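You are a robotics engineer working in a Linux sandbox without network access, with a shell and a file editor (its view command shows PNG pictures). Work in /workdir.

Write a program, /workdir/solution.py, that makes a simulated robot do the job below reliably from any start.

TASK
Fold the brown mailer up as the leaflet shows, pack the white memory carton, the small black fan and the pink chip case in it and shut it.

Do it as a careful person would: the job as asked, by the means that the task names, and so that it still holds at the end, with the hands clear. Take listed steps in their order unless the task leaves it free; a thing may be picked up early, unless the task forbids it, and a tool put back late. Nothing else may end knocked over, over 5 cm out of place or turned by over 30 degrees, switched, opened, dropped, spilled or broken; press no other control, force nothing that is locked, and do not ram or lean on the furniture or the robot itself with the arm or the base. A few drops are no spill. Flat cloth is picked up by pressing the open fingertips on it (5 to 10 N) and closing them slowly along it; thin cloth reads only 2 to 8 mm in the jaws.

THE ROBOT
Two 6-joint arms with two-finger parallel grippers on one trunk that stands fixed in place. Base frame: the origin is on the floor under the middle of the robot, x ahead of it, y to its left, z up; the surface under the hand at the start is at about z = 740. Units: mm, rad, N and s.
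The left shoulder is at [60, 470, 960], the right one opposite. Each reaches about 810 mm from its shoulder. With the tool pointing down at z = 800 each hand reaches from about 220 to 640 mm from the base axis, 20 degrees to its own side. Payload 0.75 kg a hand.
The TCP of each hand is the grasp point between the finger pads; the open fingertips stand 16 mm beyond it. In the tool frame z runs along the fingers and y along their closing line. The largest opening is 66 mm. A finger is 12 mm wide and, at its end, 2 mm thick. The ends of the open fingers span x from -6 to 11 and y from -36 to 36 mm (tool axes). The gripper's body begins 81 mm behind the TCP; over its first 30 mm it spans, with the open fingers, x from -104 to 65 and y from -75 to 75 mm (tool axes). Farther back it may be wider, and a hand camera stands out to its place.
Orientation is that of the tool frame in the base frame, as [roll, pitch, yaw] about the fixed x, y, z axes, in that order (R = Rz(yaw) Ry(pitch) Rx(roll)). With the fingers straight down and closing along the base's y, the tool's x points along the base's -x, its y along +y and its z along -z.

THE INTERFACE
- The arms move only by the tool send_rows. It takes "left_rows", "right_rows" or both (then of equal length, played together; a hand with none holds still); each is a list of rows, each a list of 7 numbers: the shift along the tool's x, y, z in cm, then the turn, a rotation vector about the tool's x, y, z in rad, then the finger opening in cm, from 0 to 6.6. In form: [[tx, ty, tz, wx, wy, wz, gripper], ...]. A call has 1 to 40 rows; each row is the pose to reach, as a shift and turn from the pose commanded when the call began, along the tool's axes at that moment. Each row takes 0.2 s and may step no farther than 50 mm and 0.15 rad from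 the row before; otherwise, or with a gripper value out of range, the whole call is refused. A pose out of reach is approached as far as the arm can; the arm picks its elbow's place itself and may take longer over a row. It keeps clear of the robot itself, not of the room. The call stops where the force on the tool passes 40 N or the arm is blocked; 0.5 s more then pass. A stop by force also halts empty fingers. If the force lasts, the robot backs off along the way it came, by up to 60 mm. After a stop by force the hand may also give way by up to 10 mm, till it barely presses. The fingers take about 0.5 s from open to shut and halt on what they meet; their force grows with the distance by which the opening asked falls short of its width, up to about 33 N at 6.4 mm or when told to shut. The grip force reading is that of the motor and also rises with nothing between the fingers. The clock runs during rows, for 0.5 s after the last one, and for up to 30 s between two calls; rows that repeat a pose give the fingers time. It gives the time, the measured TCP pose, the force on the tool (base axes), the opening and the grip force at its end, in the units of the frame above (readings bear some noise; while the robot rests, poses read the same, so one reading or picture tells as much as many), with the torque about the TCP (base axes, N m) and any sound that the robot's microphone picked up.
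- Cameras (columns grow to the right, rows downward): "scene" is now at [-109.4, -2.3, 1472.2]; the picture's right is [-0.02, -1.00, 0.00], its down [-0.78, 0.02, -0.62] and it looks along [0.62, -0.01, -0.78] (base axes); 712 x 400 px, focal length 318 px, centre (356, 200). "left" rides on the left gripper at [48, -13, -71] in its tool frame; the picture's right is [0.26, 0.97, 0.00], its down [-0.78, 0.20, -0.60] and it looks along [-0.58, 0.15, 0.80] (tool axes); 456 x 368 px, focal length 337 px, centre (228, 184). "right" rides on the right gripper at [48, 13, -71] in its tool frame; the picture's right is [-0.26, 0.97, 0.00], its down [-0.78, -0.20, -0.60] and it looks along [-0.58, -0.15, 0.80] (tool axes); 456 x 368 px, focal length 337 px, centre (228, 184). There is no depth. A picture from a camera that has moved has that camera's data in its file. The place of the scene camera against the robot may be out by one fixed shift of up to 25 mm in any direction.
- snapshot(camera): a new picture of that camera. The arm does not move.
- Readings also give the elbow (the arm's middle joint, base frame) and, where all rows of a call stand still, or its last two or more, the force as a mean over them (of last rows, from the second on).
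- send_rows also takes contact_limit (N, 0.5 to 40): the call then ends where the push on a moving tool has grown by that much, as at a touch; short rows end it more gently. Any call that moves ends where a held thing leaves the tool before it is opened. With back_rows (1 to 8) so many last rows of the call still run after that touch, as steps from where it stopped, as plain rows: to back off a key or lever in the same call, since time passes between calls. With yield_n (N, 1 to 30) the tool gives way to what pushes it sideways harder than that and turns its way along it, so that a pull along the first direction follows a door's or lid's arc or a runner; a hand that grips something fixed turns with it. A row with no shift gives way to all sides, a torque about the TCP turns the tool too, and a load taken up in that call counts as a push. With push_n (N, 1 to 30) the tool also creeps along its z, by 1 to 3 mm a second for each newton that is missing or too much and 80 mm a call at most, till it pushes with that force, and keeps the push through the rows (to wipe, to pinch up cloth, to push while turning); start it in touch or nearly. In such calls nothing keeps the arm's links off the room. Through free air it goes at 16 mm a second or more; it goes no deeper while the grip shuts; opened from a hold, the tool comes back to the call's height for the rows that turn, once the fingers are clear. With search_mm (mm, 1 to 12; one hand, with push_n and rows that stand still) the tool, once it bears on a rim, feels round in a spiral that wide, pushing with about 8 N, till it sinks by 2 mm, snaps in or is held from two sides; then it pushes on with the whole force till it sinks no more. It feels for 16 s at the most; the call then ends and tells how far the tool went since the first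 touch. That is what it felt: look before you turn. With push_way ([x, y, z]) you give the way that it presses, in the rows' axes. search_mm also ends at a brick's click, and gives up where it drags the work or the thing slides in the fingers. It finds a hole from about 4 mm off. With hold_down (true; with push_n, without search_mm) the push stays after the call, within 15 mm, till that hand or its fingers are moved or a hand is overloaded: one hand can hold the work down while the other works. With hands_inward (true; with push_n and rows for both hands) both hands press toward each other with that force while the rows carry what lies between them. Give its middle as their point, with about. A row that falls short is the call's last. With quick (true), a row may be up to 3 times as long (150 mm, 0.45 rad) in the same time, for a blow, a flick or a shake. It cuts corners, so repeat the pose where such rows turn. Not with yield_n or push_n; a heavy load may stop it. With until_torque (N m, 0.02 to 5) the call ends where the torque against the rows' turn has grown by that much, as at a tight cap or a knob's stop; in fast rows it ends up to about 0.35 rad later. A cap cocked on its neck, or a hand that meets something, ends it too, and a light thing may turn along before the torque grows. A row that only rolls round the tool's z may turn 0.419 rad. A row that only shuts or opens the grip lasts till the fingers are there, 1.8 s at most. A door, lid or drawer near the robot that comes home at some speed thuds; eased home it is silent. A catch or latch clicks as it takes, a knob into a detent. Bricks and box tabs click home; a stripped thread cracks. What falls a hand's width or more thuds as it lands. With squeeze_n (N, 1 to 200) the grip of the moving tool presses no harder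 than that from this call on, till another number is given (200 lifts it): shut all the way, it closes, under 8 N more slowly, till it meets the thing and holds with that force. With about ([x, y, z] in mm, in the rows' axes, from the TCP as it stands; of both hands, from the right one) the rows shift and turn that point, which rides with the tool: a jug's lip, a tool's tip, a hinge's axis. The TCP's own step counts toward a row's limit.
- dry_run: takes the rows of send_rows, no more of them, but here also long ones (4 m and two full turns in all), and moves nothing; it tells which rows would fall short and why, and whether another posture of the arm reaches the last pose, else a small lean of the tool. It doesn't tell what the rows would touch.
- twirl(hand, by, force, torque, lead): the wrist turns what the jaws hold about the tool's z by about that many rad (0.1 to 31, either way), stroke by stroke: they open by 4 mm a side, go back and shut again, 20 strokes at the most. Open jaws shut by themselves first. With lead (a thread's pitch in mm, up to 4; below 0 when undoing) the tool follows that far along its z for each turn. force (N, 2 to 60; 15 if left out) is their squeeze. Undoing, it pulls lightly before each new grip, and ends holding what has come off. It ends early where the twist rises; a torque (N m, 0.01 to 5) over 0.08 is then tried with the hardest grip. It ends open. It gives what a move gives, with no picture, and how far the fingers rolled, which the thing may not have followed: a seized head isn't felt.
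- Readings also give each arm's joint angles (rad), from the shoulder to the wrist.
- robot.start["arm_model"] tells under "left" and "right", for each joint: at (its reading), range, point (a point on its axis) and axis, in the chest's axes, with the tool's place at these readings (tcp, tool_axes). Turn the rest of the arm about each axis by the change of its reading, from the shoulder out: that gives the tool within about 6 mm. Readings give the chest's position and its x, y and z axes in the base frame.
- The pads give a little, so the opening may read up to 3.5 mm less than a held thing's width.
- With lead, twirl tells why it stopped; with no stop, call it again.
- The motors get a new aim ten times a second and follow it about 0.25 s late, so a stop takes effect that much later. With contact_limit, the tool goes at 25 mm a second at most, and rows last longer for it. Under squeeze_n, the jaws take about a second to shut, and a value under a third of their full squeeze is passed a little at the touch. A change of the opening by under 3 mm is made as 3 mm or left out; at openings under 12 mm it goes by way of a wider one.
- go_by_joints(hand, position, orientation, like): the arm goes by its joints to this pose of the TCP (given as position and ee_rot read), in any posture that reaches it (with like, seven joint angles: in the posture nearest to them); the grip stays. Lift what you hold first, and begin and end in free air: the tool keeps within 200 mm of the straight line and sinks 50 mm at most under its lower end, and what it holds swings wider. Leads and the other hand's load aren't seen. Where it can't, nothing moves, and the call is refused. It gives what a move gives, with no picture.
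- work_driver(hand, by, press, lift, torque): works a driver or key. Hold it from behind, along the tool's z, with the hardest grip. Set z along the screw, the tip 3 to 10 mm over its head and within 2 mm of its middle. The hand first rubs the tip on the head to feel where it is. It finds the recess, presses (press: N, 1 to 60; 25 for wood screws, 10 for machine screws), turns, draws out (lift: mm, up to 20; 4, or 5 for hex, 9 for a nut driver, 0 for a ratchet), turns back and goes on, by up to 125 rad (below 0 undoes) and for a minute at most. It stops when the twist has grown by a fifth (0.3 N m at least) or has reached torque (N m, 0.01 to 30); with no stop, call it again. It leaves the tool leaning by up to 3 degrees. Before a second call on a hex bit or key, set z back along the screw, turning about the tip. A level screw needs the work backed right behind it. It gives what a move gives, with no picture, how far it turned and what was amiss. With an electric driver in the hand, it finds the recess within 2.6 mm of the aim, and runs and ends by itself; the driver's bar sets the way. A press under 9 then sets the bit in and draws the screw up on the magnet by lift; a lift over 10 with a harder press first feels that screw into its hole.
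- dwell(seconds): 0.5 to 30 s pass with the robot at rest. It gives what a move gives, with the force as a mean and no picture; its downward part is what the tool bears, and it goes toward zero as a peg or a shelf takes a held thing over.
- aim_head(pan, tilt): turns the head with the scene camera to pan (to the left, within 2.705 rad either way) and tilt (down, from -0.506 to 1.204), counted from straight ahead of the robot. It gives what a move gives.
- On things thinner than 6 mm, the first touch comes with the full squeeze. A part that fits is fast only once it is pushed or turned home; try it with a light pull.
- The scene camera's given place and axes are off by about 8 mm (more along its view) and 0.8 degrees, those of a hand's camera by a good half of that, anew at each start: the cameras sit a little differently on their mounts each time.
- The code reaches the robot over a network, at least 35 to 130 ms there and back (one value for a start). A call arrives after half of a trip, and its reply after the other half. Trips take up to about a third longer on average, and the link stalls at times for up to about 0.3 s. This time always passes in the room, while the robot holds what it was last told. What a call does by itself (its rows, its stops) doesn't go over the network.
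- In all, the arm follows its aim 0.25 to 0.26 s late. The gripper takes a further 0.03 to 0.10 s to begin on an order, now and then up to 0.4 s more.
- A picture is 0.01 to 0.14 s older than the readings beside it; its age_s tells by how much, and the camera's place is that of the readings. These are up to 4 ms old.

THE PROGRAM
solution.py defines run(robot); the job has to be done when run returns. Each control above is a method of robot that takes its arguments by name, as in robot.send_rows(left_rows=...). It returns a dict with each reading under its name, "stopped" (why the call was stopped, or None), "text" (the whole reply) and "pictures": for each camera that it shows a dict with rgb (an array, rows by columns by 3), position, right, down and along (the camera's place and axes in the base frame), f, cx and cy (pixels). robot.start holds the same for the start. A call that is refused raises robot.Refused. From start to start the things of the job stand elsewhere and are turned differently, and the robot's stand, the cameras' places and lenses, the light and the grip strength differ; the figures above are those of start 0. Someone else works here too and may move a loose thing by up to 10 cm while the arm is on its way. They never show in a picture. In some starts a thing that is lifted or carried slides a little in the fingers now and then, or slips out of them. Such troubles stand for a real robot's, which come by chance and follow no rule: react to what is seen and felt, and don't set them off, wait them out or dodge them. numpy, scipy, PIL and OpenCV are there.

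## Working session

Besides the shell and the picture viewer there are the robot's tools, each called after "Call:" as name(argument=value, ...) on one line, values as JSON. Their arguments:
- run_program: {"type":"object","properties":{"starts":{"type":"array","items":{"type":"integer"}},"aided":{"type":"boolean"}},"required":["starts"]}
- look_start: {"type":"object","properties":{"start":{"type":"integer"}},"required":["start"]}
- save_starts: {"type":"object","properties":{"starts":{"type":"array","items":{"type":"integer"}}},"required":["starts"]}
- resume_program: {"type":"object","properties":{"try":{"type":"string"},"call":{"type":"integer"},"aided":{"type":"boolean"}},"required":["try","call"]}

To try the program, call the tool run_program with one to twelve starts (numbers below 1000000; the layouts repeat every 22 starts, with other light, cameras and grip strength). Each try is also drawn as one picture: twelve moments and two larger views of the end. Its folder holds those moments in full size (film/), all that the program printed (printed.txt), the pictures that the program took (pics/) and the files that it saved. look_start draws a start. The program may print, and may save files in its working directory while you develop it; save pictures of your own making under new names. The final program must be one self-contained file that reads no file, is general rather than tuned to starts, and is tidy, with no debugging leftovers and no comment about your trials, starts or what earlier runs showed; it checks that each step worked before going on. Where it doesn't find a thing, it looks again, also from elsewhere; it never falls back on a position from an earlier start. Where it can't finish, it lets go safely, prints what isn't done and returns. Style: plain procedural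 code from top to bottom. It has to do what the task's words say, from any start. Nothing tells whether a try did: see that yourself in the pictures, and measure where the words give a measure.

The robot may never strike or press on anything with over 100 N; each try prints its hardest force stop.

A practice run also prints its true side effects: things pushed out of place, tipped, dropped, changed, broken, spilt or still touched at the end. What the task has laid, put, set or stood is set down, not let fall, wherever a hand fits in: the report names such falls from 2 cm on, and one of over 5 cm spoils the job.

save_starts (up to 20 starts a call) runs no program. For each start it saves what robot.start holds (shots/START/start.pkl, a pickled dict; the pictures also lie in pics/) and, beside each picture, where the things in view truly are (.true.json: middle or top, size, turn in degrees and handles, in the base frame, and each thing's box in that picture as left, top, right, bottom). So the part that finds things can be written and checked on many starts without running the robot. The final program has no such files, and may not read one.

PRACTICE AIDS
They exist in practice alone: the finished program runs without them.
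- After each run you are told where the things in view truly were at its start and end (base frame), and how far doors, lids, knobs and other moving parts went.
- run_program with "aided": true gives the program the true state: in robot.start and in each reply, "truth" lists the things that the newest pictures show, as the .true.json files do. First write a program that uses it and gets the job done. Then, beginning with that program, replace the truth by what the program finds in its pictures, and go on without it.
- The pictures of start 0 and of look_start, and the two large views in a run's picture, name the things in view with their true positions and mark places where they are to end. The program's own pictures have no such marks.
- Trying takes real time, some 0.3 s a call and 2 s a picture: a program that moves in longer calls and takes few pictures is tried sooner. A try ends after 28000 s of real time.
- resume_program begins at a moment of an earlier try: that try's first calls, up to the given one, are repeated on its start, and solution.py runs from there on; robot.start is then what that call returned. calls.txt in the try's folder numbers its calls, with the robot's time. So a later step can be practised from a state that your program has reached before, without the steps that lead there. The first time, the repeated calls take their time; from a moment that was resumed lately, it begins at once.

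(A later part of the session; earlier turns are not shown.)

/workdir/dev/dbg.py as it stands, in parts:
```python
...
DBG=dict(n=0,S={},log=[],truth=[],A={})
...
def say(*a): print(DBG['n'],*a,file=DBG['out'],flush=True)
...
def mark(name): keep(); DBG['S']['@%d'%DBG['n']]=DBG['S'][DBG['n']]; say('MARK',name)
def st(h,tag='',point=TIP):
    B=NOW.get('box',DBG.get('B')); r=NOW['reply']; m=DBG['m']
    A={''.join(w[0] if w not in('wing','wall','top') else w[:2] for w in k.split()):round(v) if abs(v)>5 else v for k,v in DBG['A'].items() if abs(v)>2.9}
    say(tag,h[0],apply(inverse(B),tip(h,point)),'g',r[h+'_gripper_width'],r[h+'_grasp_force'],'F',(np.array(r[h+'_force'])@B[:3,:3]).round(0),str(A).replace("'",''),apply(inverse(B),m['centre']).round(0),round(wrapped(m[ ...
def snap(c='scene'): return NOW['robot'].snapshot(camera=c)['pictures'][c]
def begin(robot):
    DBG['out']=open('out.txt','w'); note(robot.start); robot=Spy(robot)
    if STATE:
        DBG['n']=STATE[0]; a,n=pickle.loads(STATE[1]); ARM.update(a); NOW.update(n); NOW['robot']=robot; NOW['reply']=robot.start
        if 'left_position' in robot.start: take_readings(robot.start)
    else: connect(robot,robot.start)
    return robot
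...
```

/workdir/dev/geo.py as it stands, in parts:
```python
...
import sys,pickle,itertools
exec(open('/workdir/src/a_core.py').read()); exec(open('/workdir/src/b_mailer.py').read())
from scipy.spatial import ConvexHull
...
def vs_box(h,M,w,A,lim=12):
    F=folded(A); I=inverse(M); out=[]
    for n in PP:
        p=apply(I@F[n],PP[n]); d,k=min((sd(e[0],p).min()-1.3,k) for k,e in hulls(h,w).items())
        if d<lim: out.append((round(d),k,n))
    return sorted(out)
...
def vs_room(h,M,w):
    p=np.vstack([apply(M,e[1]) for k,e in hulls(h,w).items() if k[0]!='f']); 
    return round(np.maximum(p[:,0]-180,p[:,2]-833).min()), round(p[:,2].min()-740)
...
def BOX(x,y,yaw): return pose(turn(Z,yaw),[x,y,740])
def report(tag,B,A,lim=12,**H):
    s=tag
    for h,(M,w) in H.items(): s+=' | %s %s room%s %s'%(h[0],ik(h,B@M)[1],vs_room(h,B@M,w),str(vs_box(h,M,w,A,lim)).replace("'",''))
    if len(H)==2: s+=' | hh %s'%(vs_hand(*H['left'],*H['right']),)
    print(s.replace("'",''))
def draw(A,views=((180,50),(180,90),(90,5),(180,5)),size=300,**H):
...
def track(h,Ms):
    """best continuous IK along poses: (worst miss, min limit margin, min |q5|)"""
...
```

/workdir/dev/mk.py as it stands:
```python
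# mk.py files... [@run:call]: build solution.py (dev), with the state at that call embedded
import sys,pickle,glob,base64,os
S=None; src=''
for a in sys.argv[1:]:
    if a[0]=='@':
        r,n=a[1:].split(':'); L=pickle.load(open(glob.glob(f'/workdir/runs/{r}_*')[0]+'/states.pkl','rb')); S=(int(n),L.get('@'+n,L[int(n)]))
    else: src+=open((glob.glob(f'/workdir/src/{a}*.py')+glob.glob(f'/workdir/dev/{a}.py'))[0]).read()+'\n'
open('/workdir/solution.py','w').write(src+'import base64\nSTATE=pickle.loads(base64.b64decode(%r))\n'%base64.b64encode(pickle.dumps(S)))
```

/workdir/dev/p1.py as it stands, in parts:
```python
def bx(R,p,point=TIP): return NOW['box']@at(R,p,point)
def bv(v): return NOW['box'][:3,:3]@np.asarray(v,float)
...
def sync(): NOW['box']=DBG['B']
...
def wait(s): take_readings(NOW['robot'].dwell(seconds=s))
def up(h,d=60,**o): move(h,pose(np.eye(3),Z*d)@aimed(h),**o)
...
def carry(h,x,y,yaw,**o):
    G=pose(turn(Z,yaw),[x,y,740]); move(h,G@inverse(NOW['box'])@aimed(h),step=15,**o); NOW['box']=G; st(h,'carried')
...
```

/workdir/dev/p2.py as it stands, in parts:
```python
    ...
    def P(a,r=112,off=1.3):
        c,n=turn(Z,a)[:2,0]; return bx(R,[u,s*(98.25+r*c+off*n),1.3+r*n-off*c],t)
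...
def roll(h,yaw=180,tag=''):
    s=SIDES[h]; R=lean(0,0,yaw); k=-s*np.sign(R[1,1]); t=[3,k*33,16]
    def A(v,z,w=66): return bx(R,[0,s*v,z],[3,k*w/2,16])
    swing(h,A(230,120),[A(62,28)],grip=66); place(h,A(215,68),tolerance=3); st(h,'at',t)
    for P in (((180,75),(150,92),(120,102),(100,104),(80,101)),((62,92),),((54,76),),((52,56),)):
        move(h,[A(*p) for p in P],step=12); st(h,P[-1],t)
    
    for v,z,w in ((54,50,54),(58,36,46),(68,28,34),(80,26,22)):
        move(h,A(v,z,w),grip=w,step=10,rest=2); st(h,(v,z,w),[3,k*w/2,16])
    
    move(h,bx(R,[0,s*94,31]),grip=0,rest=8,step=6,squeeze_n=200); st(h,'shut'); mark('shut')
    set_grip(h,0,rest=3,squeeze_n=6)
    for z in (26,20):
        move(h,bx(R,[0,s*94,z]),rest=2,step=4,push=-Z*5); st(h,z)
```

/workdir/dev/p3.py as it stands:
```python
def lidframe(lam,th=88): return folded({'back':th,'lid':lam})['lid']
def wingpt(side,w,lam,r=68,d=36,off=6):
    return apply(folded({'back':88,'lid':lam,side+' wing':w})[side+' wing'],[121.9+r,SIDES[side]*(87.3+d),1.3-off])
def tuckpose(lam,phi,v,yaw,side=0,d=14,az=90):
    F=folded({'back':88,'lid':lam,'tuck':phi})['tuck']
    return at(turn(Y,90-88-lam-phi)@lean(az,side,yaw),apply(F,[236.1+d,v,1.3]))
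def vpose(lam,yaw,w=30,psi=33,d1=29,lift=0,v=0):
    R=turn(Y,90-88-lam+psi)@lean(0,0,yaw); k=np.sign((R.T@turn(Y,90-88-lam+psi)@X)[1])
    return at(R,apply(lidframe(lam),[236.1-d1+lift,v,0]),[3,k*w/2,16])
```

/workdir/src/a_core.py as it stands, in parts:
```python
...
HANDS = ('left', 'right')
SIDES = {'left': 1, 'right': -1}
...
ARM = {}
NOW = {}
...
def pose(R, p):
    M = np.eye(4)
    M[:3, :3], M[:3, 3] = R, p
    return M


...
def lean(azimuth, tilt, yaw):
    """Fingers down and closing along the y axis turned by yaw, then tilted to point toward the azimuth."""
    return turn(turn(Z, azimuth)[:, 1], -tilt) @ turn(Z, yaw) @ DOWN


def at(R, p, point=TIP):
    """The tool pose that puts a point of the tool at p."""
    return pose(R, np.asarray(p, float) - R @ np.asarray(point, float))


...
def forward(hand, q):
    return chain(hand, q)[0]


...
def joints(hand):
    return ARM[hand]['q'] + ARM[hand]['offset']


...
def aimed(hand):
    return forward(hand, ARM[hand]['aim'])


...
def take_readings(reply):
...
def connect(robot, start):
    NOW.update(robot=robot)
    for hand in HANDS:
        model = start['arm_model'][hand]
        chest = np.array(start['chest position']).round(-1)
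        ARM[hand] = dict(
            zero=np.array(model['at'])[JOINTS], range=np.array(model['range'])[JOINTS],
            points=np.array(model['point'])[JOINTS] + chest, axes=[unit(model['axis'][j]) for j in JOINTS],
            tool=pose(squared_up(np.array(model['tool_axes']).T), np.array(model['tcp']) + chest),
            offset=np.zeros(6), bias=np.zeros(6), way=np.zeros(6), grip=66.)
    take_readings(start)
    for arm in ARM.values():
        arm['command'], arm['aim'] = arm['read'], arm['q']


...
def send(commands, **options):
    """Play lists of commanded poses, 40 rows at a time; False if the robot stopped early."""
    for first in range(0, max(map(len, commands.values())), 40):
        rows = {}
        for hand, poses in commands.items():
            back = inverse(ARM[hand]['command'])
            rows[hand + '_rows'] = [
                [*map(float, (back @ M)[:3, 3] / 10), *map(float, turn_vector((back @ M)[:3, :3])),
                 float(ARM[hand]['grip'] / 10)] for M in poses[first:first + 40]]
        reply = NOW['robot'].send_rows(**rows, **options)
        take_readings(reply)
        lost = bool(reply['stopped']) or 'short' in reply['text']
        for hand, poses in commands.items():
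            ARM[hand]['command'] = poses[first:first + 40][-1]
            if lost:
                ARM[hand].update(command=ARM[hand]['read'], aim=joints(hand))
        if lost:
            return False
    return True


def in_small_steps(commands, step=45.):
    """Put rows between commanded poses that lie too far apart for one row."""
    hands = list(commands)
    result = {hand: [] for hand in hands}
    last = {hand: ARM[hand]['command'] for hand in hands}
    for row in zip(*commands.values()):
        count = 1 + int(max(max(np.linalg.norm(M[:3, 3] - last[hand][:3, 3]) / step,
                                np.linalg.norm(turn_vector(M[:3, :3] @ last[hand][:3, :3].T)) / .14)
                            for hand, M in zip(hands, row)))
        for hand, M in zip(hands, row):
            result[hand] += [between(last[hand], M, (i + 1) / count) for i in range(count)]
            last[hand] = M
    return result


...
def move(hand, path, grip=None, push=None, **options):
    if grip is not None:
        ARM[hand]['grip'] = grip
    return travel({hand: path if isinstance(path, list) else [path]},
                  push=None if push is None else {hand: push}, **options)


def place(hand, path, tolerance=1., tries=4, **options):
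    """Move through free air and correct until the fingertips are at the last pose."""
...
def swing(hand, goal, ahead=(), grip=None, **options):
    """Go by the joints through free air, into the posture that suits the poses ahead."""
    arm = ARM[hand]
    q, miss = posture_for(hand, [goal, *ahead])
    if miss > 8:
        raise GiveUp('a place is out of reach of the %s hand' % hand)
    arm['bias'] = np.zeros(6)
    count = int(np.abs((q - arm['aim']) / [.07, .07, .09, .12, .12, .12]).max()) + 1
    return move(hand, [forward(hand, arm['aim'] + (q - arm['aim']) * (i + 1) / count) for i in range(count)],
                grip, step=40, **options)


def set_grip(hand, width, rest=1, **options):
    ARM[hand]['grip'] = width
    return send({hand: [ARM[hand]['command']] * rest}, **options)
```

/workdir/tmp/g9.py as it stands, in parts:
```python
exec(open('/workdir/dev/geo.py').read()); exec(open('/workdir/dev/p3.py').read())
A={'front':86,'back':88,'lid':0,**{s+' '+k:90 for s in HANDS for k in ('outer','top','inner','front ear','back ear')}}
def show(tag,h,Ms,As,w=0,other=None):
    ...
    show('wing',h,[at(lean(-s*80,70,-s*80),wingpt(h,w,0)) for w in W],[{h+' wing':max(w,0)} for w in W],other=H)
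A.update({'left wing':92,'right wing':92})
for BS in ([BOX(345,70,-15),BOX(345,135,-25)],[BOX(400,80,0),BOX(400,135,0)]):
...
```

```bash
cd /workdir && python3 - <<'EOF'
s=open('src/a_core.py').read()
s=s.replace("""        lost = bool(reply['stopped']) or 'short' in reply['text']
        for hand, poses in commands.items():
            ARM[hand]['command'] = poses[first:first + 40][-1]
            if lost:
                ARM[hand].update(command=ARM[hand]['read'], aim=joints(hand))
        if lost:
            return False
    return True
""","""        for hand, poses in commands.items():
            ARM[hand]['command'] = poses[first:first + 40][-1]
            ARM[hand]['adrift'] |= bool(reply['stopped']) or 'short by' in reply['text']
            if reply['stopped']:
                ARM[hand].update(command=ARM[hand]['read'], aim=joints(hand))
        if reply['stopped']:
            return False
    return True


def anchor(hand):
    \"\"\"Rows count from the robot's own commanded pose: make it the one kept here. Needs free air.\"\"\"
    arm = ARM[hand]
    try:
        take_readings(NOW['robot'].go_by_joints(
            hand=hand, position=arm['command'][:3, 3].tolist(), like=list(NOW['reply'][hand + '_joint angles']),
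            orientation=Rotation.from_matrix(arm['command'][:3, :3]).as_euler('xyz').tolist()))
        arm['adrift'] = False
    except NOW['robot'].Refused:
        pass
""")
s=s.replace("way=np.zeros(6), grip=66.)","way=np.zeros(6), grip=66., adrift=True)")
s=s.replace("""    return move(hand, [forward(hand, arm['aim'] + (q - arm['aim']) * (i + 1) / count) for i in range(count)],
                grip, step=40, **options)
""","""    move(hand, [forward(hand, arm['aim'] + (q - arm['aim']) * (i + 1) / count) for i in range(count)],
         grip, step=40, **options)
    if arm['adrift']:
        anchor(hand)
""")
open('src/a_core.py','w').write(s)
s=open('dev/dbg.py').read()
s=s.replace("NOW['reply']=robot.start\n","NOW['reply']=robot.start\n        for h in HANDS: ARM[h].setdefault('adrift',True)\n")
s=s.replace("            return r\n","            if k=='go_by_joints': say('GO',r['t'],(np.array(r[kw['hand']+'_position'])-kw['position']),r['text'][-300:].replace('\\n',' | ')[:0])\n            return r\n")
open('dev/dbg.py','w').write(s)
s=open('dev/p2.py').read()
i=s.index("    for v,z,w in ((54,50,54)")
s=s[:i]+"""    for v,z,w in ((54,50,54),(58,36,46),(64,24,38),(72,18,30)):
        move(h,A(v,z,w),grip=w,step=10,rest=2); st(h,(v,z,w),[3,k*w/2,16])
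    move(h,bx(R,[0,s*94,23]),grip=0,rest=1,step=3,squeeze_n=200); st(h,'shut')
    for _ in range(3):
        if ARM[h]['width']<10: break
        set_grip(h,0,rest=3); st(h,'shut')
    mark('shut')
    set_grip(h,0,rest=3,squeeze_n=6); st(h,'light')
    for z in (17,12):
        move(h,bx(R,[0,s*94,z]),rest=2,step=4,push=-Z*5); st(h,z)
"""
open('dev/p2.py','w').write(s)
EOF
cat > tmp/t.py <<'EOF'
exec(open('/workdir/dev/geo.py').read()); exec(open('/workdir/dev/p3.py').read())
for B in ((345,100,-20),(345,100,0),(370,100,-10),(345,130,-20),(380,130,-20),(380,100,0),(400,100,0)):
  o=str(B)
  for h,g in (('right','left'),('left','right')):
    s=SIDES[h]; G=BOX(*B)
    T=lambda lam,d=20: G@tuckpose(lam,0,-s*25,s*90,20,d=d,az=s*90)
    R=lean(-s*80,70,-s*80); P=lambda w,**k: G@at(R,wingpt(h,w,0,**k))
    o+=' | %s hold %s work %s'%(h[0],track(g,[T(-11,70),T(-11,40),T(0,14)]),track(h,[P(-10,d=110,off=20)]+[P(w) for w in range(-20,160,20)]))
  print(o)
EOF
python3 tmp/t.py
```

```text
(345, 100, -20) | r hold (0, np.float64(0.16), np.float64(1.31)) work (18, np.float64(0.03), np.float64(0.58)) | l hold (17, np.float64(0.26), np.float64(1.28)) work (0, np.float64(0.46), np.float64(1.21))
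(345, 100, 0) | r hold (0, np.float64(0.62), np.float64(1.12)) work (0, np.float64(0.47), np.float64(0.67)) | l hold (64, np.float64(0.27), np.float64(1.44)) work (0, np.float64(0.37), np.float64(1.02))
(370, 100, -10) | r hold (0, np.float64(0.31), np.float64(1.27)) work (0, np.float64(0.64), np.float64(0.59)) | l hold (56, np.float64(0.26), np.float64(1.43)) work (0, np.float64(0.56), np.float64(1.11))
(345, 130, -20) | r hold (0, np.float64(0.35), np.float64(1.29)) work (26, np.float64(0.03), np.float64(0.52)) | l hold (34, np.float64(0.16), np.float64(1.46)) work (0, np.float64(0.46), np.float64(1.25))
(380, 130, -20) | r hold (13, np.float64(0.25), np.float64(1.37)) work (8, np.float64(0.03), np.float64(0.49)) | l hold (50, np.float64(0.27), np.float64(1.36)) work (0, np.float64(0.37), np.float64(1.28))
(380, 100, 0) | r hold (0, np.float64(0.49), np.float64(1.19)) work (0, np.float64(0.56), np.float64(0.68)) | l hold (92, np.float64(0.23), np.float64(1.48)) work (0, np.float64(0.45), np.float64(1.02))
(400, 100, 0) | r hold (0, np.float64(0.33), np.float64(1.23)) work (0, np.float64(0.52), np.float64(0.68)) | l hold (101, np.float64(0.25), np.float64(1.44)) work (0, np.float64(0.5), np.float64(1.02))
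```

```bash
cd /workdir && cat > tmp/t.py <<'EOF'
exec(open('/workdir/dev/geo.py').read()); exec(open('/workdir/dev/p3.py').read())
f=lambda t:tuple(float(x) for x in t)
A0={'front':88,'back':88,**{s+k:v for s in ('left ','right ') for k,v in {'front ear':90,'back ear':90,'outer':90,'top':82,'inner':98}.items()}}
for side,v in ((35,35),(45,45)):
 for B in ((345,100,-10),(345,100,0),(380,100,0),(400,100,0),(400,140,0),(380,60,0)):
  o=str((side,B))
  for h,g in (('right','left'),('left','right')):
    s=SIDES[h]; G=BOX(*B)
    T=lambda lam,b=0: G@tuckpose(lam,0,-s*v,s*90,side,d=25,az=s*90)@pose(np.eye(3),-Z*b)
    R=lean(-s*80,70,-s*80); P=lambda w,**k: G@at(R,wingpt(h,w,0,**k))
    o+=' | %s hold %s work %s'%(h[0],f(track(g,[T(-11,70),T(-11,0),T(0)])),f(track(h,[P(-10,d=110,off=20)]+[P(w) for w in range(-20,160,20)])))
  print(o)
 h,g='left','right'; s=1; G=np.eye(4); R=lean(-s*80,70,-s*80)
 for w in (0,90,158): report(str(w),BOX(380,100,0),{**A0,'left wing':w},left=(at(R,wingpt(h,w,0)),0),right=(tuckpose(0,0,-s*v,s*90,side,d=25,az=s*90),2))
EOF
python3 tmp/t.py
```

```text
(35, (345, 100, -10)) | r hold (0.0, 0.63, 1.12) work (0.0, 0.67, 0.6) | l hold (0.0, 0.44, 0.92) work (0.0, 0.5, 1.1)
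(35, (345, 100, 0)) | r hold (0.0, 0.77, 0.98) work (0.0, 0.47, 0.67) | l hold (2.0, 0.13, 1.09) work (0.0, 0.37, 1.02)
(35, (380, 100, 0)) | r hold (0.0, 0.67, 1.05) work (0.0, 0.56, 0.68) | l hold (27.0, 0.18, 1.22) work (0.0, 0.45, 1.02)
(35, (400, 100, 0)) | r hold (0.0, 0.6, 1.09) work (0.0, 0.52, 0.68) | l hold (41.0, 0.12, 1.42) work (0.0, 0.5, 1.02)
(35, (400, 140, 0)) | r hold (0.0, 0.65, 1.1) work (0.0, 0.46, 0.61) | l hold (62.0, 0.2, 1.25) work (0.0, 0.49, 1.08)
(35, (380, 60, 0)) | r hold (0.0, 0.6, 1.04) work (0.0, 0.54, 0.75) | l hold (166.0, 0.03, 1.56) work (0.0, 0.47, 0.95)
0 | l ok q6:0.54 room(173, 102) [(-4, f-, left wing)] | r ok q2:0.33 room(193, 231) [(0, f-, tuck)] | hh (138, hous, hous)
90 | l ok q6:0.45 room(131, 103) [(3, f-, left wing)] | r ok q2:0.33 room(193, 231) [(0, f-, tuck)] | hh (125, hous, hous)
158 | l ok q6:0.50 room(148, 102) [(2, f+, left wing), (7, f+, lid)] | r ok q2:0.33 room(193, 231) [(0, f-, tuck)] | hh (106, hous, hous)
(45, (345, 100, -10)) | r hold (0.0, 0.69, 1.11) work (0.0, 0.67, 0.6) | l hold (0.0, 0.58, 0.68) work (0.0, 0.5, 1.1)
(45, (345, 100, 0)) | r hold (0.0, 0.81, 0.95) work (0.0, 0.47, 0.67) | l hold (0.0, 0.41, 0.87) work (0.0, 0.37, 1.02)
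(45, (380, 100, 0)) | r hold (0.0, 0.71, 1.0) work (0.0, 0.56, 0.68) | l hold (0.0, 0.23, 0.96) work (0.0, 0.45, 1.02)
(45, (400, 100, 0)) | r hold (0.0, 0.65, 1.04) work (0.0, 0.52, 0.68) | l hold (15.0, 0.16, 1.03) work (0.0, 0.5, 1.02)
(45, (400, 140, 0)) | r hold (0.0, 0.69, 1.08) work (0.0, 0.46, 0.61) | l hold (31.0, 0.17, 1.14) work (0.0, 0.49, 1.08)
(45, (380, 60, 0)) | r hold (0.0, 0.66, 0.97) work (0.0, 0.54, 0.75) | l hold (0.0, 0.4, 0.93) work (0.0, 0.47, 0.95)
0 | l ok q6:0.54 room(173, 102) [(-4, f-, left wing)] | r ok q2:0.49 room(193, 215) [(0, f-, tuck)] | hh (158, f+, f+)
90 | l ok q6:0.45 room(131, 103) [(3, f-, left wing)] | r ok q2:0.49 room(193, 215) [(0, f-, tuck)] | hh (142, f+, f+)
158 | l ok q6:0.50 room(148, 102) [(2, f+, left wing), (7, f+, lid)] | r ok q2:0.49 room(193, 215) [(0, f-, tuck)] | hh (116, f+, f+)
```

```bash
cd /workdir && cat > dev/e24.py <<'EOF'
def wing(h,g):
    s=SIDES[h]; sync(); lam=DBG['A']['lid']; say('lam',lam)
    T=lambda lam,b=0: NOW['box']@tuckpose(lam,0,-s*45,s*90,45,d=25,az=s*90)@pose(np.eye(3),-Z*b)
    swing(g,T(lam,75),[T(0)],grip=66); place(g,T(lam),tolerance=3,squeeze_n=200); set_grip(g,0,rest=3); st(g,'tuck')
    move(g,T(0),step=10,push=-Z*5); st(g,'upright')
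    R=lean(-s*80,70,-s*80); P=lambda w,**k: bx(R,wingpt(h,w,0,**k))
    w0=min(DBG['A'].get(h+' lid wing',0),0)-5
    swing(h,P(w0,d=110,off=25),[P(-20),P(158)],grip=0); place(h,P(w0,off=18),tolerance=3); st(h,'at')
    for A in ((0,20,40,60),(80,100,120),(140,),(158,)):
        move(h,[P(w) for w in A],step=12); st(h,A[-1])
    snap(); wait(10); st(h,'dwelt')
    move(h,[P(w,off=10) for w in (140,120,100,80,60)]+[P(50,off=15,d=110)],step=20); st(h,'back'); mark(h+' wing')
    return T
def main(robot):
    sync(); h='left'; g='right'; anchor(h); st(h,'anchored')
    roll(h,180); mark('rolled')
    set_grip(h,40,rest=3); st(h,'open'); up(h,90); move(h,bx(lean(0,0,180),[-20,220,150])); st(h,'up')
    set_grip(g,0,rest=2,squeeze_n=200)
    carry(g,360,85,-5); sync()
    set_grip(g,40,rest=3); up(g,90); move(g,bx(lean(0,0,180),[-20,-200,170])); st(g,'up'); snap(); mark('free')
    T=wing('left','right'); set_grip(g,66,rest=2); move(g,[T(0,80),pose(np.eye(3),bv([-60,-100,-40]))@T(0,80)]); st(g,'off'); snap(); mark('swap')
    wing('right','left'); mark('wings'); snap()
EOF
python3 dev/mk.py a_ b_ dbg p1 p2 p3 e24 @058:175
```

```text
(no output)
```

Call:
resume_program(try="058_start6", call=175, aided=true)

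```text
start 6: the program ran to its end; ended at 505 s after 70 calls; force stops 0; side effects: mailer flap is still touched; picture: runs/060_start6/film.png
truly, at the start (base frame, mm): brown mailer middle [341.0, 49.0, 741.0], turned -77.0 degrees; white memory carton middle [401.0, -261.0, 756.0], turned -85.0 degrees; brown mailer inside top [345.0, 50.0, 743.0], turned -77.0 degrees; small black fan middle [316.0, -269.0, 756.0], turned -81.0 degrees; pink chip case middle [482.0, -254.0, 756.0], turned -90.0 degrees; brown mailer front wall middle [253.0, 29.0, 741.0], turned to 0.0 degrees (shut 90.0, open 0.0); brown mailer left front ear middle [227.0, 148.0, 741.0], turned to -0.0 degrees (shut 90.0, open 0.0); brown mailer left outer wall middle [312.0, 176.0, 741.0], turned to -0.0 degrees (shut 90.0, open 0.0); brown mailer right front ear middle [280.0, -89.0, 741.0], turned to -0.0 degrees (shut 90.0, open 0.0); order board middle [401.0, -261.0, 744.0], turned -85.0 degrees; brown mailer back wall middle [429.0, 69.0, 741.0], turned to -0.0 degrees (shut 90.0, open 0.0); brown mailer right outer wall middle [369.0, -78.0, 741.0], turned to -0.0 degrees (shut 90.0, open 0.0); brown mailer left wall top middle [305.0, 210.0, 741.0], turned to 0.0 degrees (shut 90.0, open 0.0); brown mailer left back ear middle [401.0, 187.0, 741.0], turned to 0.0 degrees (shut 90.0, open 0.0); brown mailer right wall top middle [377.0, -112.0, 741.0], turned to 0.0 degrees (shut 90.0, open 0.0); brown mailer left inner wall middle [297.0, 243.0, 741.0], turned to 0.0 degrees (shut 90.0, open 0.0)
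truly, at the end (base frame, mm): brown mailer middle [359.0, 87.0, 741.0], turned -94.0 degrees; white memory carton middle [401.0, -261.0, 756.0], turned -85.0 degrees; brown mailer inside top [363.0, 86.0, 743.0], turned -94.0 degrees; small black fan middle [316.0, -269.0, 756.0], turned -81.0 degrees; brown mailer tuck flap middle [424.0, 82.0, 947.0], turned to 1.9 degrees (shut 90.0, open 0.0); brown mailer left lid wing middle [404.0, 173.0, 864.0], turned to 83.7 degrees (shut 90.0, open 0.0); brown mailer right lid wing middle [391.0, -3.0, 864.0], turned to 90.5 degrees (shut 90.0, open 0.0); brown mailer lid middle [420.0, 82.0, 862.0], turned to -3.9 degrees (shut 90.0, open 0.0); brown mailer right wall top middle [351.0, -8.0, 805.0], turned to 82.6 degrees (shut 90.0, open 0.0); brown mailer right inner wall middle [352.0, -5.0, 774.0], turned to 96.7 degrees (shut 90.0, open 0.0); brown mailer right back ear middle [384.0, -11.0, 771.0], turned to 89.5 degrees (shut 90.0, open 0.0); brown mailer left wall top middle [366.0, 182.0, 805.0], turned to 80.9 degrees (shut 90.0, open 0.0); brown mailer back wall middle [417.0, 82.0, 773.0], turned to 90.5 degrees (shut 90.0, open 0.0); brown mailer left inner wall middle [365.0, 178.0, 775.0], turned to 98.3 degrees (shut 90.0, open 0.0); brown mailer left outer wall middle [366.0, 185.0, 773.0], turned to 89.6 degrees (shut 90.0, open 0.0); brown mailer front wall middle [299.0, 91.0, 773.0], turned to 89.5 degrees (shut 90.0, open 0.0)
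truly, parts that move: brown mailer front wall turns from 90 (shut) to 0 (open) degrees: 0 at the start, 0 to 89.5 on the way, 89.5 at the end; brown mailer left front ear turns from 90 (shut) to 0 (open) degrees: -0 at the start, -0 to 93.3 on the way, 89.5 at the end; brown mailer left outer wall turns from 90 (shut) to 0 (open) degrees: -0 at the start, -0 to 90.5 on the way, 89.6 at the end; brown mailer right front ear turns from 90 (shut) to 0 (open) degrees: -0 at the start, -0 to -0 on the way, -0 at the end; brown mailer back wall turns from 90 (shut) to 0 (open) degrees: -0 at the start, -0 to 90.6 on the way, 90.5 at the end; brown mailer right outer wall turns from 90 (shut) to 0 (open) degrees: -0 at the start, -0 to 90.3 on the way, 89.6 at the end; brown mailer left wall top turns from 90 (shut) to 0 (open) degrees: 0 at the start, 0 to 98.8 on the way, 80.9 at the end; brown mailer left back ear turns from 90 (shut) to 0 (open) degrees: 0 at the start, 0 to 93.7 on the way, 89.5 at the end
```

```bash
cd /workdir; ./o
```

```text
/workdir/runs/060_start6
176 GO 373.1 [-3.   1.1 -2.8] 
176 anchored l [  6.9 264.7 161.3] g 65.9 0.1 F [-8. -1.  0.] {riwa: 98, rowa: 90, rwato: 82, rbe: 90, fwa: 87, bwa: 88, l: -11, lfe: 93} [-0.  0.  1.] 0 0
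180 at l [ -0.4 216.2  65.7] g 65.9 0.1 F [ 1. -0. -5.] {riwa: 98, rowa: 90, rwato: 82, rbe: 90, fwa: 87, bwa: 88, lowa: 47, l: -11} [-0.  0.  1.] 0 0
181 (80, 101) l [-0.6 84.1 99. ] g 65.5 0.0 F [-5.  8.  1.] {riwa: 98, rowa: 90, rwato: 82, rbe: 90, liwa: 10, lwato: 12, lowa: 90, lfe: 93, lbe: 94, fwa: 87} [-0.  0.  1.] 0 0
182 (62, 92) l [-0.  66.7 89.3] g 65.5 0.1 F [-6.  8.  3.] {riwa: 98, rowa: 90, rwato: 82, rbe: 90, lwato: 40, liwa: 13, lowa: 90, lfe: 93, lbe: 94, fwa: 87} [-0.  0.  2.] 0 0
183 (54, 76) l [ 0.2 57.6 74.7] g 65.9 0.2 F [-6.  6.  4.] {riwa: 98, rowa: 90, rwato: 82, lwato: 66, liwa: 12, rbe: 90, lowa: 90, lfe: 93, lbe: 94, fwa: 87} [-0.  0.  1.] 0 0
184 (52, 56) l [ 1.  53.9 55.6] g 65.9 0.1 F [2. 0. 4.] {riwa: 98, rowa: 90, lwato: 95, rwato: 82, liwa: 11, rbe: 90, lowa: 90, lfe: 93, lbe: 94, fwa: 87} [-0.  0.  1.] 0 0
185 (54, 50, 54) l [ 1.6 55.  50.7] g 53.6 0.0 F [-4.  5.  6.] {riwa: 98, rowa: 90, lwato: 99, rwato: 82, liwa: 16, lowa: 88, rbe: 90, lfe: 90, lbe: 90, fwa: 87} [-0.  0.  1.] 0 0
186 (58, 36, 46) l [ 1.3 57.6 37.9] g 45.9 0.2 F [ 2. -2.  6.] {riwa: 98, rowa: 90, lwato: 99, liwa: 34, rwato: 82, lowa: 88, lfe: 89, rbe: 90, lbe: 89, fwa: 87} [-0.  1.  1.] 0 0
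187 (64, 24, 38) l [ 1.1 63.  25.5] g 38.1 1.0 F [ 0. -2.  6.] {riwa: 98, rowa: 90, liwa: 50, lowa: 89, lwato: 98, rwato: 82, lfe: 90, rbe: 90, lbe: 89, fwa: 87, bwa: 88} [-0.  1.  1.] 0 0
188 (72, 18, 30) l [ 0.4 71.1 18.8] g 30.3 1.3 F [-3.  1.  4.] {riwa: 98, rowa: 90, liwa: 63, lowa: 89, rwato: 82, lfe: 89, lwato: 98, rbe: 90, lbe: 90, fwa: 87, bwa: 88} [-0.  1.  1.] 0 0
189 shut l [-1.1 92.9 21.5] g 8.1 31.4 F [  8. -10.  -6.] {liwa: 111, lowa: 90, riwa: 98, rowa: 90, rwato: 83, lfe: 90, lwato: 69, rbe: 90, lbe: 90, fwa: 87, bwa: 88} [-1.  3.  2.] 0 0
189 MARK shut
190 light l [-1.3 92.9 21.6] g 8.9 8.0 F [ 6. -8. -5.] {liwa: 111, lowa: 90, riwa: 98, rowa: 90, rwato: 83, lfe: 90, lwato: 69, rbe: 90, lbe: 90, fwa: 87, bwa: 88} [-1.  3.  2.] 0 0
191 17 l [-1.  93.2 18. ] g 9.2 6.4 F [ 0. -2. 12.] {liwa: 100, lowa: 90, riwa: 98, rowa: 90, rwato: 83, lfe: 90, lwato: 81, lbe: 90, rbe: 90, fwa: 88, bwa: 88} [-1.  3.  1.] 0 0 heard: click, click
192 12 l [-0.5 93.3 13.7] g 9.2 6.3 F [-3. -1. 11.] {lowa: 90, liwa: 100, riwa: 98, rowa: 90, rwato: 83, lfe: 90, lwato: 81, lbe: 90, rbe: 90, fwa: 88, bwa: 88} [-1.  3.  1.] 0 0
192 MARK rolled
193 open l [-2.3 97.9  6.3] g 40.3 0.1 F [ 0. -1.  3.] {riwa: 98, rowa: 90, lowa: 90, liwa: 98, rwato: 83, lfe: 90, rbe: 90, lbe: 90, lwato: 81, fwa: 89, bwa: 89} [-1.  3.  2.] 0 0
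195 up l [-20.3 221.3 147.7] g 40.3 0.0 F [ 8. -3. -2.] {riwa: 98, rowa: 90, rwato: 83, rbe: 90, fwa: 89, bwa: 89, l: -11, lwato: 81, lowa: 90, lfe: 90} [-1.  3.  1.] 0 0
197 carried r [ -0.7 -90.5  24.6] g 8.1 31.2 F [ 6. 13. -5.] {riwa: 98, rowa: 90, rwato: 83, rbe: 90, fwa: 89, bwa: 89, l: -11, lwato: 81, liwa: 98, lowa: 90} [1. 4. 2.] 0 0
200 up r [ -19.3 -199.6  170.3] g 40.3 0.1 F [ 6. 10.  0.] {rwato: 83, lwato: 81, rowa: 90, riwa: 97, lowa: 90, lfe: 90, rbe: 90, liwa: 98, lbe: 90} [0. 0. 1.] 0 0
201 MARK free
201 lam -11.1
203 GO 420.7 [-1.2 -2.1 -8.4] 
209 tuck r [ 92.8 -45.1 195.5] g 1.9 30.9 F [10. 10.  0.] {rlwi: -23, l: -12, lwato: 81, rwato: 83, bwa: 89, rbe: 90, lowa: 90, liwa: 98, riwa: 97} [1. 0. 2.] 0 0
210 upright r [ 65.7 -46.7 199. ] g 1.9 30.8 F [9. 9. 3.] {rlwi: -23, rwato: 83, lwato: 81, bwa: 90, rbe: 90, riwa: 97, lowa: 90, rowa: 90} [ 1. -1.  1.] 0 0
214 at l [ 83.  121.8 129. ] g 0.0 15.7 F [ 0. -1. -6.] {rlwi: -23, lwato: 81, lowa: 90, liwa: 98, rwato: 83, bwa: 90, rbe: 90, riwa: 97} [ 1. -2.  1.] 0 0
215 60 l [ 37.6 114.1 131.7] g 0.0 15.3 F [ 8.  1. -1.] {llwi: 37, lwato: 81, rlwi: -23, l: -3.1, lowa: 90, liwa: 98, rwato: 83, bwa: 90, rbe: 90, riwa: 97} [-3. -4.  1.] 2 0
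216 120 l [ 29.3  77.1 131.7] g 0.0 15.4 F [-5.  5.  3.] {llwi: 100, lwato: 81, rlwi: -23, l: -4.1, liwa: 98, lowa: 90, bwa: 90, rwato: 83, fwa: 89, rbe: 90} [-4. -4.  2.] 1 0
217 140 l [ 34.8  65.4 131. ] g 0.0 15.3 F [-7.  4.  3.] {llwi: 122, lwato: 81, l: -4.2, rlwi: -23, liwa: 98, lowa: 90, bwa: 90, fwa: 89, rwato: 83, rbe: 90} [-4. -4.  2.] 1 0
218 158 l [ 43.2  57.9 130.7] g 0.0 15.4 F [-7.  4.  3.] {llwi: 140, l: -4.2, lwato: 81, rlwi: -23, liwa: 98, lowa: 90, bwa: 90, fwa: 89, rwato: 83, rbe: 90} [-3. -4.  2.] 0 1
220 dwelt l [ 44.5  57.  130.4] g 0.0 15.7 F [-3.  3.  3.] {llwi: 141, l: -4.3, lwato: 81, rlwi: -23, liwa: 98, lowa: 90, bwa: 90, fwa: 89, rwato: 83, rbe: 90} [-1. -4.  2.] 0 0
221 back l [-10.9 170.  135.5] g 0.0 15.3 F [ 6. -1. -7.] {rlwi: -23, l: -4.2, llwi: 84, lwato: 81, lowa: 90, liwa: 98, rwato: 83, bwa: 90, rbe: 90, riwa: 97} [-1. -4.  2.] 0 0
221 MARK left wing
223 off r [   9.1 -202.9  218.1] g 65.5 0.1 F [7. 7. 0.] {llwi: 84, lwato: 81, lowa: 90, liwa: 98, rlwi: -23, rwato: 83, l: -7, rowa: 90, fwa: 89, riwa: 97} [-1. -4.  1.] 0 0
224 MARK swap
224 lam -7.1
230 tuck l [ 84.8  45.7 200.9] g 1.9 31.4 F [ 8. -4. -0.] {llwi: 84, l: -11, rlwi: -23, lwato: 81, bwa: 90, liwa: 98, rwato: 83, lowa: 90, rowa: 90, riwa: 97} [0. 0. 2.] 0 0
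231 upright l [ 66.4  46.2 202.8] g 1.9 30.9 F [ 8. -3.  4.] {llwi: 84, l: -3.0, rlwi: -23, lwato: 81, bwa: 90, liwa: 98, lowa: 90, rwato: 83, rowa: 90, fwa: 89} [1. 0. 1.] 1 0
237 at r [  93.7 -106.7  132.5] g 0.0 22.6 F [ 4.  3. -4.] {rlwi: -17, llwi: 84, l: -3.9, rwato: 83, rbe: 90, rowa: 90, riwa: 97, bwa: 90, lwato: 81, liwa: 98} [-3.  4.  2.] -2 0
238 60 r [  39.3 -110.9  135.7] g 0.0 22.8 F [8. 3. 0.] {rlwi: 39, rwato: 83, llwi: 84, l: -3.9, rbe: 90, rowa: 90, riwa: 97, lwato: 81, bwa: 90, liwa: 98} [-3.  4.  1.] -2 0
239 120 r [ 25.4 -72.8 132.9] g 0.0 22.4 F [-5. -9.  3.] {rlwi: 115, rwato: 83, l: -4.1, llwi: 84, rbe: 90, riwa: 97, rowa: 90, bwa: 91, fwa: 90, lwato: 81} [-3.  3.  2.] -1 0
240 140 r [ 30.4 -61.  133. ] g 0.0 22.8 F [-7. -8.  2.] {rlwi: 134, rwato: 83, l: -4.1, llwi: 84, rbe: 90, riwa: 97, rowa: 90, bwa: 90, fwa: 90, lwato: 81} [-3.  2.  2.] 0 0
241 158 r [ 39.1 -53.2 132.9] g 0.0 22.8 F [-7. -7.  4.] {rlwi: 151, l: -4.1, rwato: 83, llwi: 84, rbe: 90, riwa: 97, rowa: 90, bwa: 90, fwa: 90, lwato: 81} [-2.  2.  2.] 0 0
243 dwelt r [ 41.1 -52.8 132.5] g 0.0 22.2 F [-3. -4.  3.] {rlwi: 152, l: -4.0, rwato: 83, llwi: 84, rbe: 90, riwa: 97, rowa: 90, bwa: 90, fwa: 90, lwato: 81} [-1.  2.  1.] 1 0
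244 back r [ -12.6 -166.1  138. ] g 0.0 22.4 F [ 4.  5. -5.] {llwi: 84, rlwi: 90, l: -3.9, rwato: 83, rowa: 90, riwa: 97, rbe: 90, lwato: 81, bwa: 90, liwa: 98} [-1.  2.  1.] 1 0
244 MARK right wing
244 MARK wings
```

```bash
cd /workdir
cat > tmp/t.py <<'EOF'
exec(open('/workdir/dev/geo.py').read()); exec(open('/workdir/dev/p3.py').read())
f=lambda t:tuple(float(x) for x in t)
A0={'front':88,'back':88,**{s+k:v for s in ('left ','right ') for k,v in {'front ear':90,'back ear':90,'outer':90,'top':82,'inner':98,'wing':90}.items()}}
path=[(0,0),(-3,15),(-5,30),(-8,50),(-12,70),(-16,90),(-20,112),(-22,125)]
for side,v in ((0,20),(20,30),(45,45),(45,20)):
 for B in ((360,87,-4),(400,100,0),(380,60,0),(380,100,-15)):
    G=BOX(*B); Ms=[tuckpose(l,p,v,-90,side,d=25,az=-90) for l,p in path]
    print(side,v,B,f(track('left',[G@M for M in Ms])),[vs_room('left',G@M,2) for M in Ms[-2:]])
 print([x for x in vs_box('left',Ms[-2],2,{**A0,'lid':-20,'tuck':112},20)])
for B in ((360,87,-4),(400,100,0),(380,60,0),(380,100,-15),(420,100,0)):
    G=BOX(*B); Ms=[vpose(l,-90) for l in (18,30,45,60,70,77)]
    print('V',B,f(track('left',[G@M for M in Ms])),[vs_room('left',G@M,30) for M in Ms[-3:]])
ims=[draw({**A0,'lid':l,'tuck':108},views=((90,0),),size=400,left=(vpose(l,-90),30)) for l in (18,60,77)]
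cv2.imwrite('/workdir/tmp/a.png',np.hstack(ims))
EOF
python3 tmp/t.py
```

```text
0 20 (360, 87, -4) (0.0, 0.43, 0.82) [(50, 95), (34, 65)]
0 20 (400, 100, 0) (0.0, 0.4, 0.82) [(68, 95), (71, 65)]
0 20 (380, 60, 0) (0.0, 0.36, 0.9) [(50, 95), (52, 65)]
0 20 (380, 100, -15) (0.0, 0.45, 0.59) [(50, 95), (53, 65)]
[(0, 'f+', 'tuck'), (17, 'f+', 'lid')]
20 30 (360, 87, -4) (0.0, 0.45, 0.34) [(50, 95), (42, 64)]
20 30 (400, 100, 0) (0.0, 0.43, 0.35) [(71, 95), (74, 64)]
20 30 (380, 60, 0) (0.0, 0.47, 0.43) [(51, 95), (54, 64)]
20 30 (380, 100, -15) (0.0, 0.4, 0.18) [(76, 95), (79, 64)]
[(0, 'f+', 'tuck'), (11, 'cube', 'left wing'), (14, 'f+', 'lid')]
45 45 (360, 87, -4) (332.0, 0.03, 0.41) [(80, 95), (82, 67)]
45 45 (400, 100, 0) (338.0, 0.03, 0.4) [(112, 95), (115, 67)]
45 45 (380, 60, 0) (352.0, 0.03, 0.3) [(92, 95), (95, 67)]
45 45 (380, 100, -15) (318.0, 0.03, 0.65) [(118, 95), (120, 67)]
[(-9, 'f-', 'left wing'), (0, 'f+', 'tuck'), (13, 'f+', 'lid')]
45 20 (360, 87, -4) (342.0, 0.03, 0.35) [(78, 95), (81, 67)]
45 20 (400, 100, 0) (348.0, 0.03, 0.35) [(112, 95), (115, 67)]
45 20 (380, 60, 0) (363.0, 0.03, 0.26) [(92, 95), (95, 67)]
45 20 (380, 100, -15) (327.0, 0.03, 0.6) [(112, 95), (114, 67)]
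[(-2, 'cube', 'left wing'), (0, 'f+', 'tuck'), (12, 'f+', 'lid')]
V (360, 87, -4) (0.0, 0.44, 0.75) [(65, 143), (32, 117), (17, 97)]
V (400, 100, 0) (0.0, 0.35, 0.76) [(81, 143), (57, 117), (45, 97)]
V (380, 60, 0) (0.0, 0.26, 0.84) [(67, 143), (45, 117), (28, 97)]
V (380, 100, -15) (0.0, 0.37, 0.55) [(65, 143), (42, 117), (26, 97)]
V (420, 100, 0) (0.0, 0.23, 0.75) [(94, 143), (74, 117), (65, 97)]
```

View /workdir/tmp/a.png

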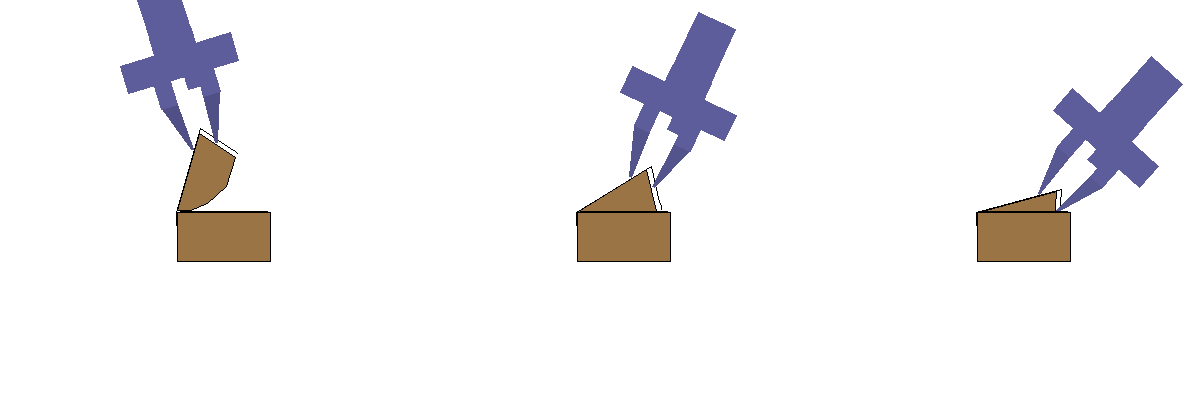

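```bash
cd /workdir && cat > dev/e25.py <<'EOF'
def vtip(w): return [3,w/2,16]
def main(robot):
    h='left'; g='right'; sync()
    swing(g,at(lean(0,0,0),[330,-230,900]),grip=66)
    T=lambda l,p,d=22,v=20: NOW['box']@tuckpose(l,p,v,-90,0,d=d,az=-90)
    set_grip(h,50,rest=2); sync(); st(h,'open'); lam=DBG['A']['lid']
    move(h,T(lam,0),step=20); place(h,T(lam,0),tolerance=3); set_grip(h,0,rest=3); st(h,'tuck')
    move(h,T(0,0),step=10); carry(h,400,100,0); sync(); st(h,'carried'); mark('carried')
    for A in (((0,0),(-3,15),(-5,30)),((-8,50),(-12,70)),((-16,90),(-20,112)),((-22,122),)):
        move(h,[T(*a) for a in A],step=12,push=-Z*5); st(h,A[-1])
    snap(); wait(8); st(h,'dwelt'); mark('dwelt')
    for A in (((-10,102),(5,87)),((20,72),(34,60))):
        move(h,[T(*a) for a in A],step=12,push=-Z*4); st(h,A[-1])
    set_grip(h,40,rest=3); st(h,'open'); move(h,aimed(h)@pose(np.eye(3),-Z*45)); st(h,'off'); 
    up(h,60); sync(); snap(); st(h,'up'); mark('tucked')
    lam=DBG['A']['lid']; V=lambda *a,**k: NOW['box']@vpose(a[0],-90,**k)
    swing(h,V(lam,lift=50),[V(lam),V(77)],grip=66); place(h,V(lam,lift=35),tolerance=2); st(h,'over')
    move(h,V(lam),step=8); st(h,'down'); set_grip(h,30,rest=3); st(h,'vee'); mark('vee'); snap()
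    for A in ((30,),(45,),(55,),(62,),(69,),(76,)):
        move(h,[V(l) for l in A],step=8); st(h,A[-1])
    mark('in'); snap(); snap(h)
EOF
python3 dev/mk.py a_ b_ dbg p1 p2 p3 e25 @060:244
```

```text
(no output)
```

Call:
resume_program(try="060_start6", call=244, aided=true)

```text
start 6: the program ran to its end; ended at 543 s after 19 calls; force stops 0; side effects: mailer flap is still touched; picture: runs/061_start6/film.png
truly, at the start (base frame, mm): brown mailer middle [341.0, 49.0, 741.0], turned -77.0 degrees; white memory carton middle [401.0, -261.0, 756.0], turned -85.0 degrees; brown mailer inside top [345.0, 50.0, 743.0], turned -77.0 degrees; small black fan middle [316.0, -269.0, 756.0], turned -81.0 degrees; pink chip case middle [482.0, -254.0, 756.0], turned -90.0 degrees; brown mailer front wall middle [253.0, 29.0, 741.0], turned to 0.0 degrees (shut 90.0, open 0.0); brown mailer left front ear middle [227.0, 148.0, 741.0], turned to -0.0 degrees (shut 90.0, open 0.0); brown mailer left outer wall middle [312.0, 176.0, 741.0], turned to -0.0 degrees (shut 90.0, open 0.0); brown mailer right front ear middle [280.0, -89.0, 741.0], turned to -0.0 degrees (shut 90.0, open 0.0); order board middle [401.0, -261.0, 744.0], turned -85.0 degrees; brown mailer back wall middle [429.0, 69.0, 741.0], turned to -0.0 degrees (shut 90.0, open 0.0); brown mailer right outer wall middle [369.0, -78.0, 741.0], turned to -0.0 degrees (shut 90.0, open 0.0); brown mailer left wall top middle [305.0, 210.0, 741.0], turned to 0.0 degrees (shut 90.0, open 0.0); brown mailer left back ear middle [401.0, 187.0, 741.0], turned to 0.0 degrees (shut 90.0, open 0.0); brown mailer right wall top middle [377.0, -112.0, 741.0], turned to 0.0 degrees (shut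 90.0, open 0.0); brown mailer left inner wall middle [297.0, 243.0, 741.0], turned to 0.0 degrees (shut 90.0, open 0.0)
truly, at the end (base frame, mm): brown mailer middle [482.0, 126.0, 793.0], turned -81.0 degrees; white memory carton middle [401.0, -261.0, 756.0], turned -85.0 degrees; small black fan middle [316.0, -269.0, 756.0], turned -81.0 degrees; pink chip case middle [482.0, -254.0, 756.0], turned -90.0 degrees; brown mailer tuck flap middle [329.0, 101.0, 942.0], turned to 0.8 degrees (shut 90.0, open 0.0); brown mailer lid middle [403.0, 113.0, 902.0], turned to -2.0 degrees (shut 90.0, open 0.0); brown mailer left lid wing middle [377.0, 199.0, 881.0], turned to 83.8 degrees (shut 90.0, open 0.0); brown mailer right lid wing middle [405.0, 25.0, 881.0], turned to 90.4 degrees (shut 90.0, open 0.0); order board middle [401.0, -261.0, 744.0], turned -85.0 degrees; brown mailer left wall top middle [411.0, 211.0, 822.0], turned to 81.0 degrees (shut 90.0, open 0.0); brown mailer back wall middle [481.0, 125.0, 860.0], turned to 90.5 degrees (shut 90.0, open 0.0); brown mailer right wall top middle [441.0, 23.0, 822.0], turned to 82.6 degrees (shut 90.0, open 0.0); brown mailer left inner wall middle [438.0, 211.0, 808.0], turned to 98.3 degrees (shut 90.0, open 0.0); brown mailer left outer wall middle [438.0, 218.0, 808.0], turned to 89.6 degrees (shut 90.0, open 0.0); brown mailer right back ear middle [485.0, 30.0, 836.0], turned to 89.5 degrees (shut 90.0, open 0.0); brown mailer front wall middle [428.0, 117.0, 755.0], turned to 89.6 degrees (shut 90.0, open 0.0)
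truly, parts that move: brown mailer front wall turns from 90 (shut) to 0 (open) degrees: 0 at the start, 0 to 89.6 on the way, 89.6 at the end; brown mailer left front ear turns from 90 (shut) to 0 (open) degrees: -0 at the start, -0 to 93.3 on the way, 89.5 at the end; brown mailer left outer wall turns from 90 (shut) to 0 (open) degrees: -0 at the start, -0 to 90.5 on the way, 89.6 at the end; brown mailer right front ear turns from 90 (shut) to 0 (open) degrees: -0 at the start, -0 to -0 on the way, -0 at the end; brown mailer back wall turns from 90 (shut) to 0 (open) degrees: -0 at the start, -0 to 90.9 on the way, 90.5 at the end; brown mailer right outer wall turns from 90 (shut) to 0 (open) degrees: -0 at the start, -0 to 90.3 on the way, 89.6 at the end; brown mailer left wall top turns from 90 (shut) to 0 (open) degrees: 0 at the start, 0 to 98.8 on the way, 81 at the end; brown mailer left back ear turns from 90 (shut) to 0 (open) degrees: 0 at the start, 0 to 93.7 on the way, 89.5 at the end
GIVEUP a place is out of reach of the left hand
```

```bash
cd /workdir; ./o | sed -E 's/, ?(riwa|rowa|rwato|liwa|lowa|lwato|rbe|lbe|rfe|lfe): [0-9]+//g'
```

```text
/workdir/runs/061_start6
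246 open l [ 66.4  44.7 202.4] g 50.0 0.1 F [3. 0. 1.] {llwi: 84, l: -7, bwa: 90} [0. 0. 1.] 0 0
249 tuck l [ 82.3  20.9 198. ] g 1.9 30.7 F [2. 0. 4.] {l: -11, llwi: 84, bwa: 90} [-1. -1.  2.] 0 0
251 carried l [ 66.   20.6 199.8] g 1.9 31.0 F [-12.   9.  -3.] {l: -5, llwi: 84, bwa: 90} [-4. -1.  2.] 0 0
251 carried l [ 70.   21.6 199.8] g 1.9 31.0 F [-12.   9.  -3.] {l: -5, llwi: 84, bwa: 90} [0. 0. 2.] 0 0
251 MARK carried
252 (-5, 30) l [ 63.5  21.6 191.7] g 1.9 31.1 F [ 7. -8.  4.] {tf: 12, l: 33, llwi: 86, fwa: 90, bwa: 90} [ 6.  0. 26.] 0 25
253 (-12, 70) l [ 66.6  21.8 177.1] g 1.9 31.1 F [1. 0. 3.] {tf: 8, l: 35, llwi: 87, fwa: 90, bwa: 91} [117.   1.  12.] 0 10
254 (-20, 112) l [ 80.1  23.  157.3] g 1.9 30.8 F [-4.  6.  3.] {tf: 3.4, l: 7, llwi: 84, bwa: 91, fwa: 90} [261.   6.  71.] 1 76
255 (-22, 122) l [ 86.1  23.3 153.3] g 1.9 30.7 F [-3.  4.  3.] {tf: 3.5, l: 7, llwi: 84, bwa: 91, fwa: 90} [277.   6.  92.] 1 83
257 dwelt l [ 86.6  23.5 153. ] g 1.9 30.5 F [-2.  2.  2.] {tf: 3.5, l: 7, llwi: 84, bwa: 91, fwa: 90} [278.   6.  92.] 1 84
257 MARK dwelt
258 (5, 87) l [ 33.5  22.7 168.1] g 1.9 31.1 F [ 4. -7. -7.] {tf: 3.7, l: 7, llwi: 84, bwa: 91, fwa: 90} [215.   6.  81.] 1 76
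259 (34, 60) l [-21.7  23.  151.9] g 1.9 30.6 F [ 1. -0.  3.] {tf: 3.7, l: 7, llwi: 84, bwa: 90, fwa: 90} [163.   6.  73.] 1 78
260 open l [-21.9  23.3 152. ] g 40.0 0.0 F [ 0. -0.  3.] {l: 5.0, llwi: 84, bwa: 91, fwa: 90} [159.  11.  60.] 1 81
261 off l [-66.3  20.5 159.1] g 40.0 0.1 F [ 1. -6. -7.] {llwi: 84, bwa: 90, fwa: 90} [118.  18.  60.] 4 83
263 up l [-151.2   17.2  217.4] g 40.0 0.4 F [ 0. -7. -6.] {llwi: 84, rlwi: 90, bwa: 90, fwa: 90} [ 0.  0. 53.] 0 63
263 MARK tucked
263 GIVEUP a place is out of reach of the left hand
```

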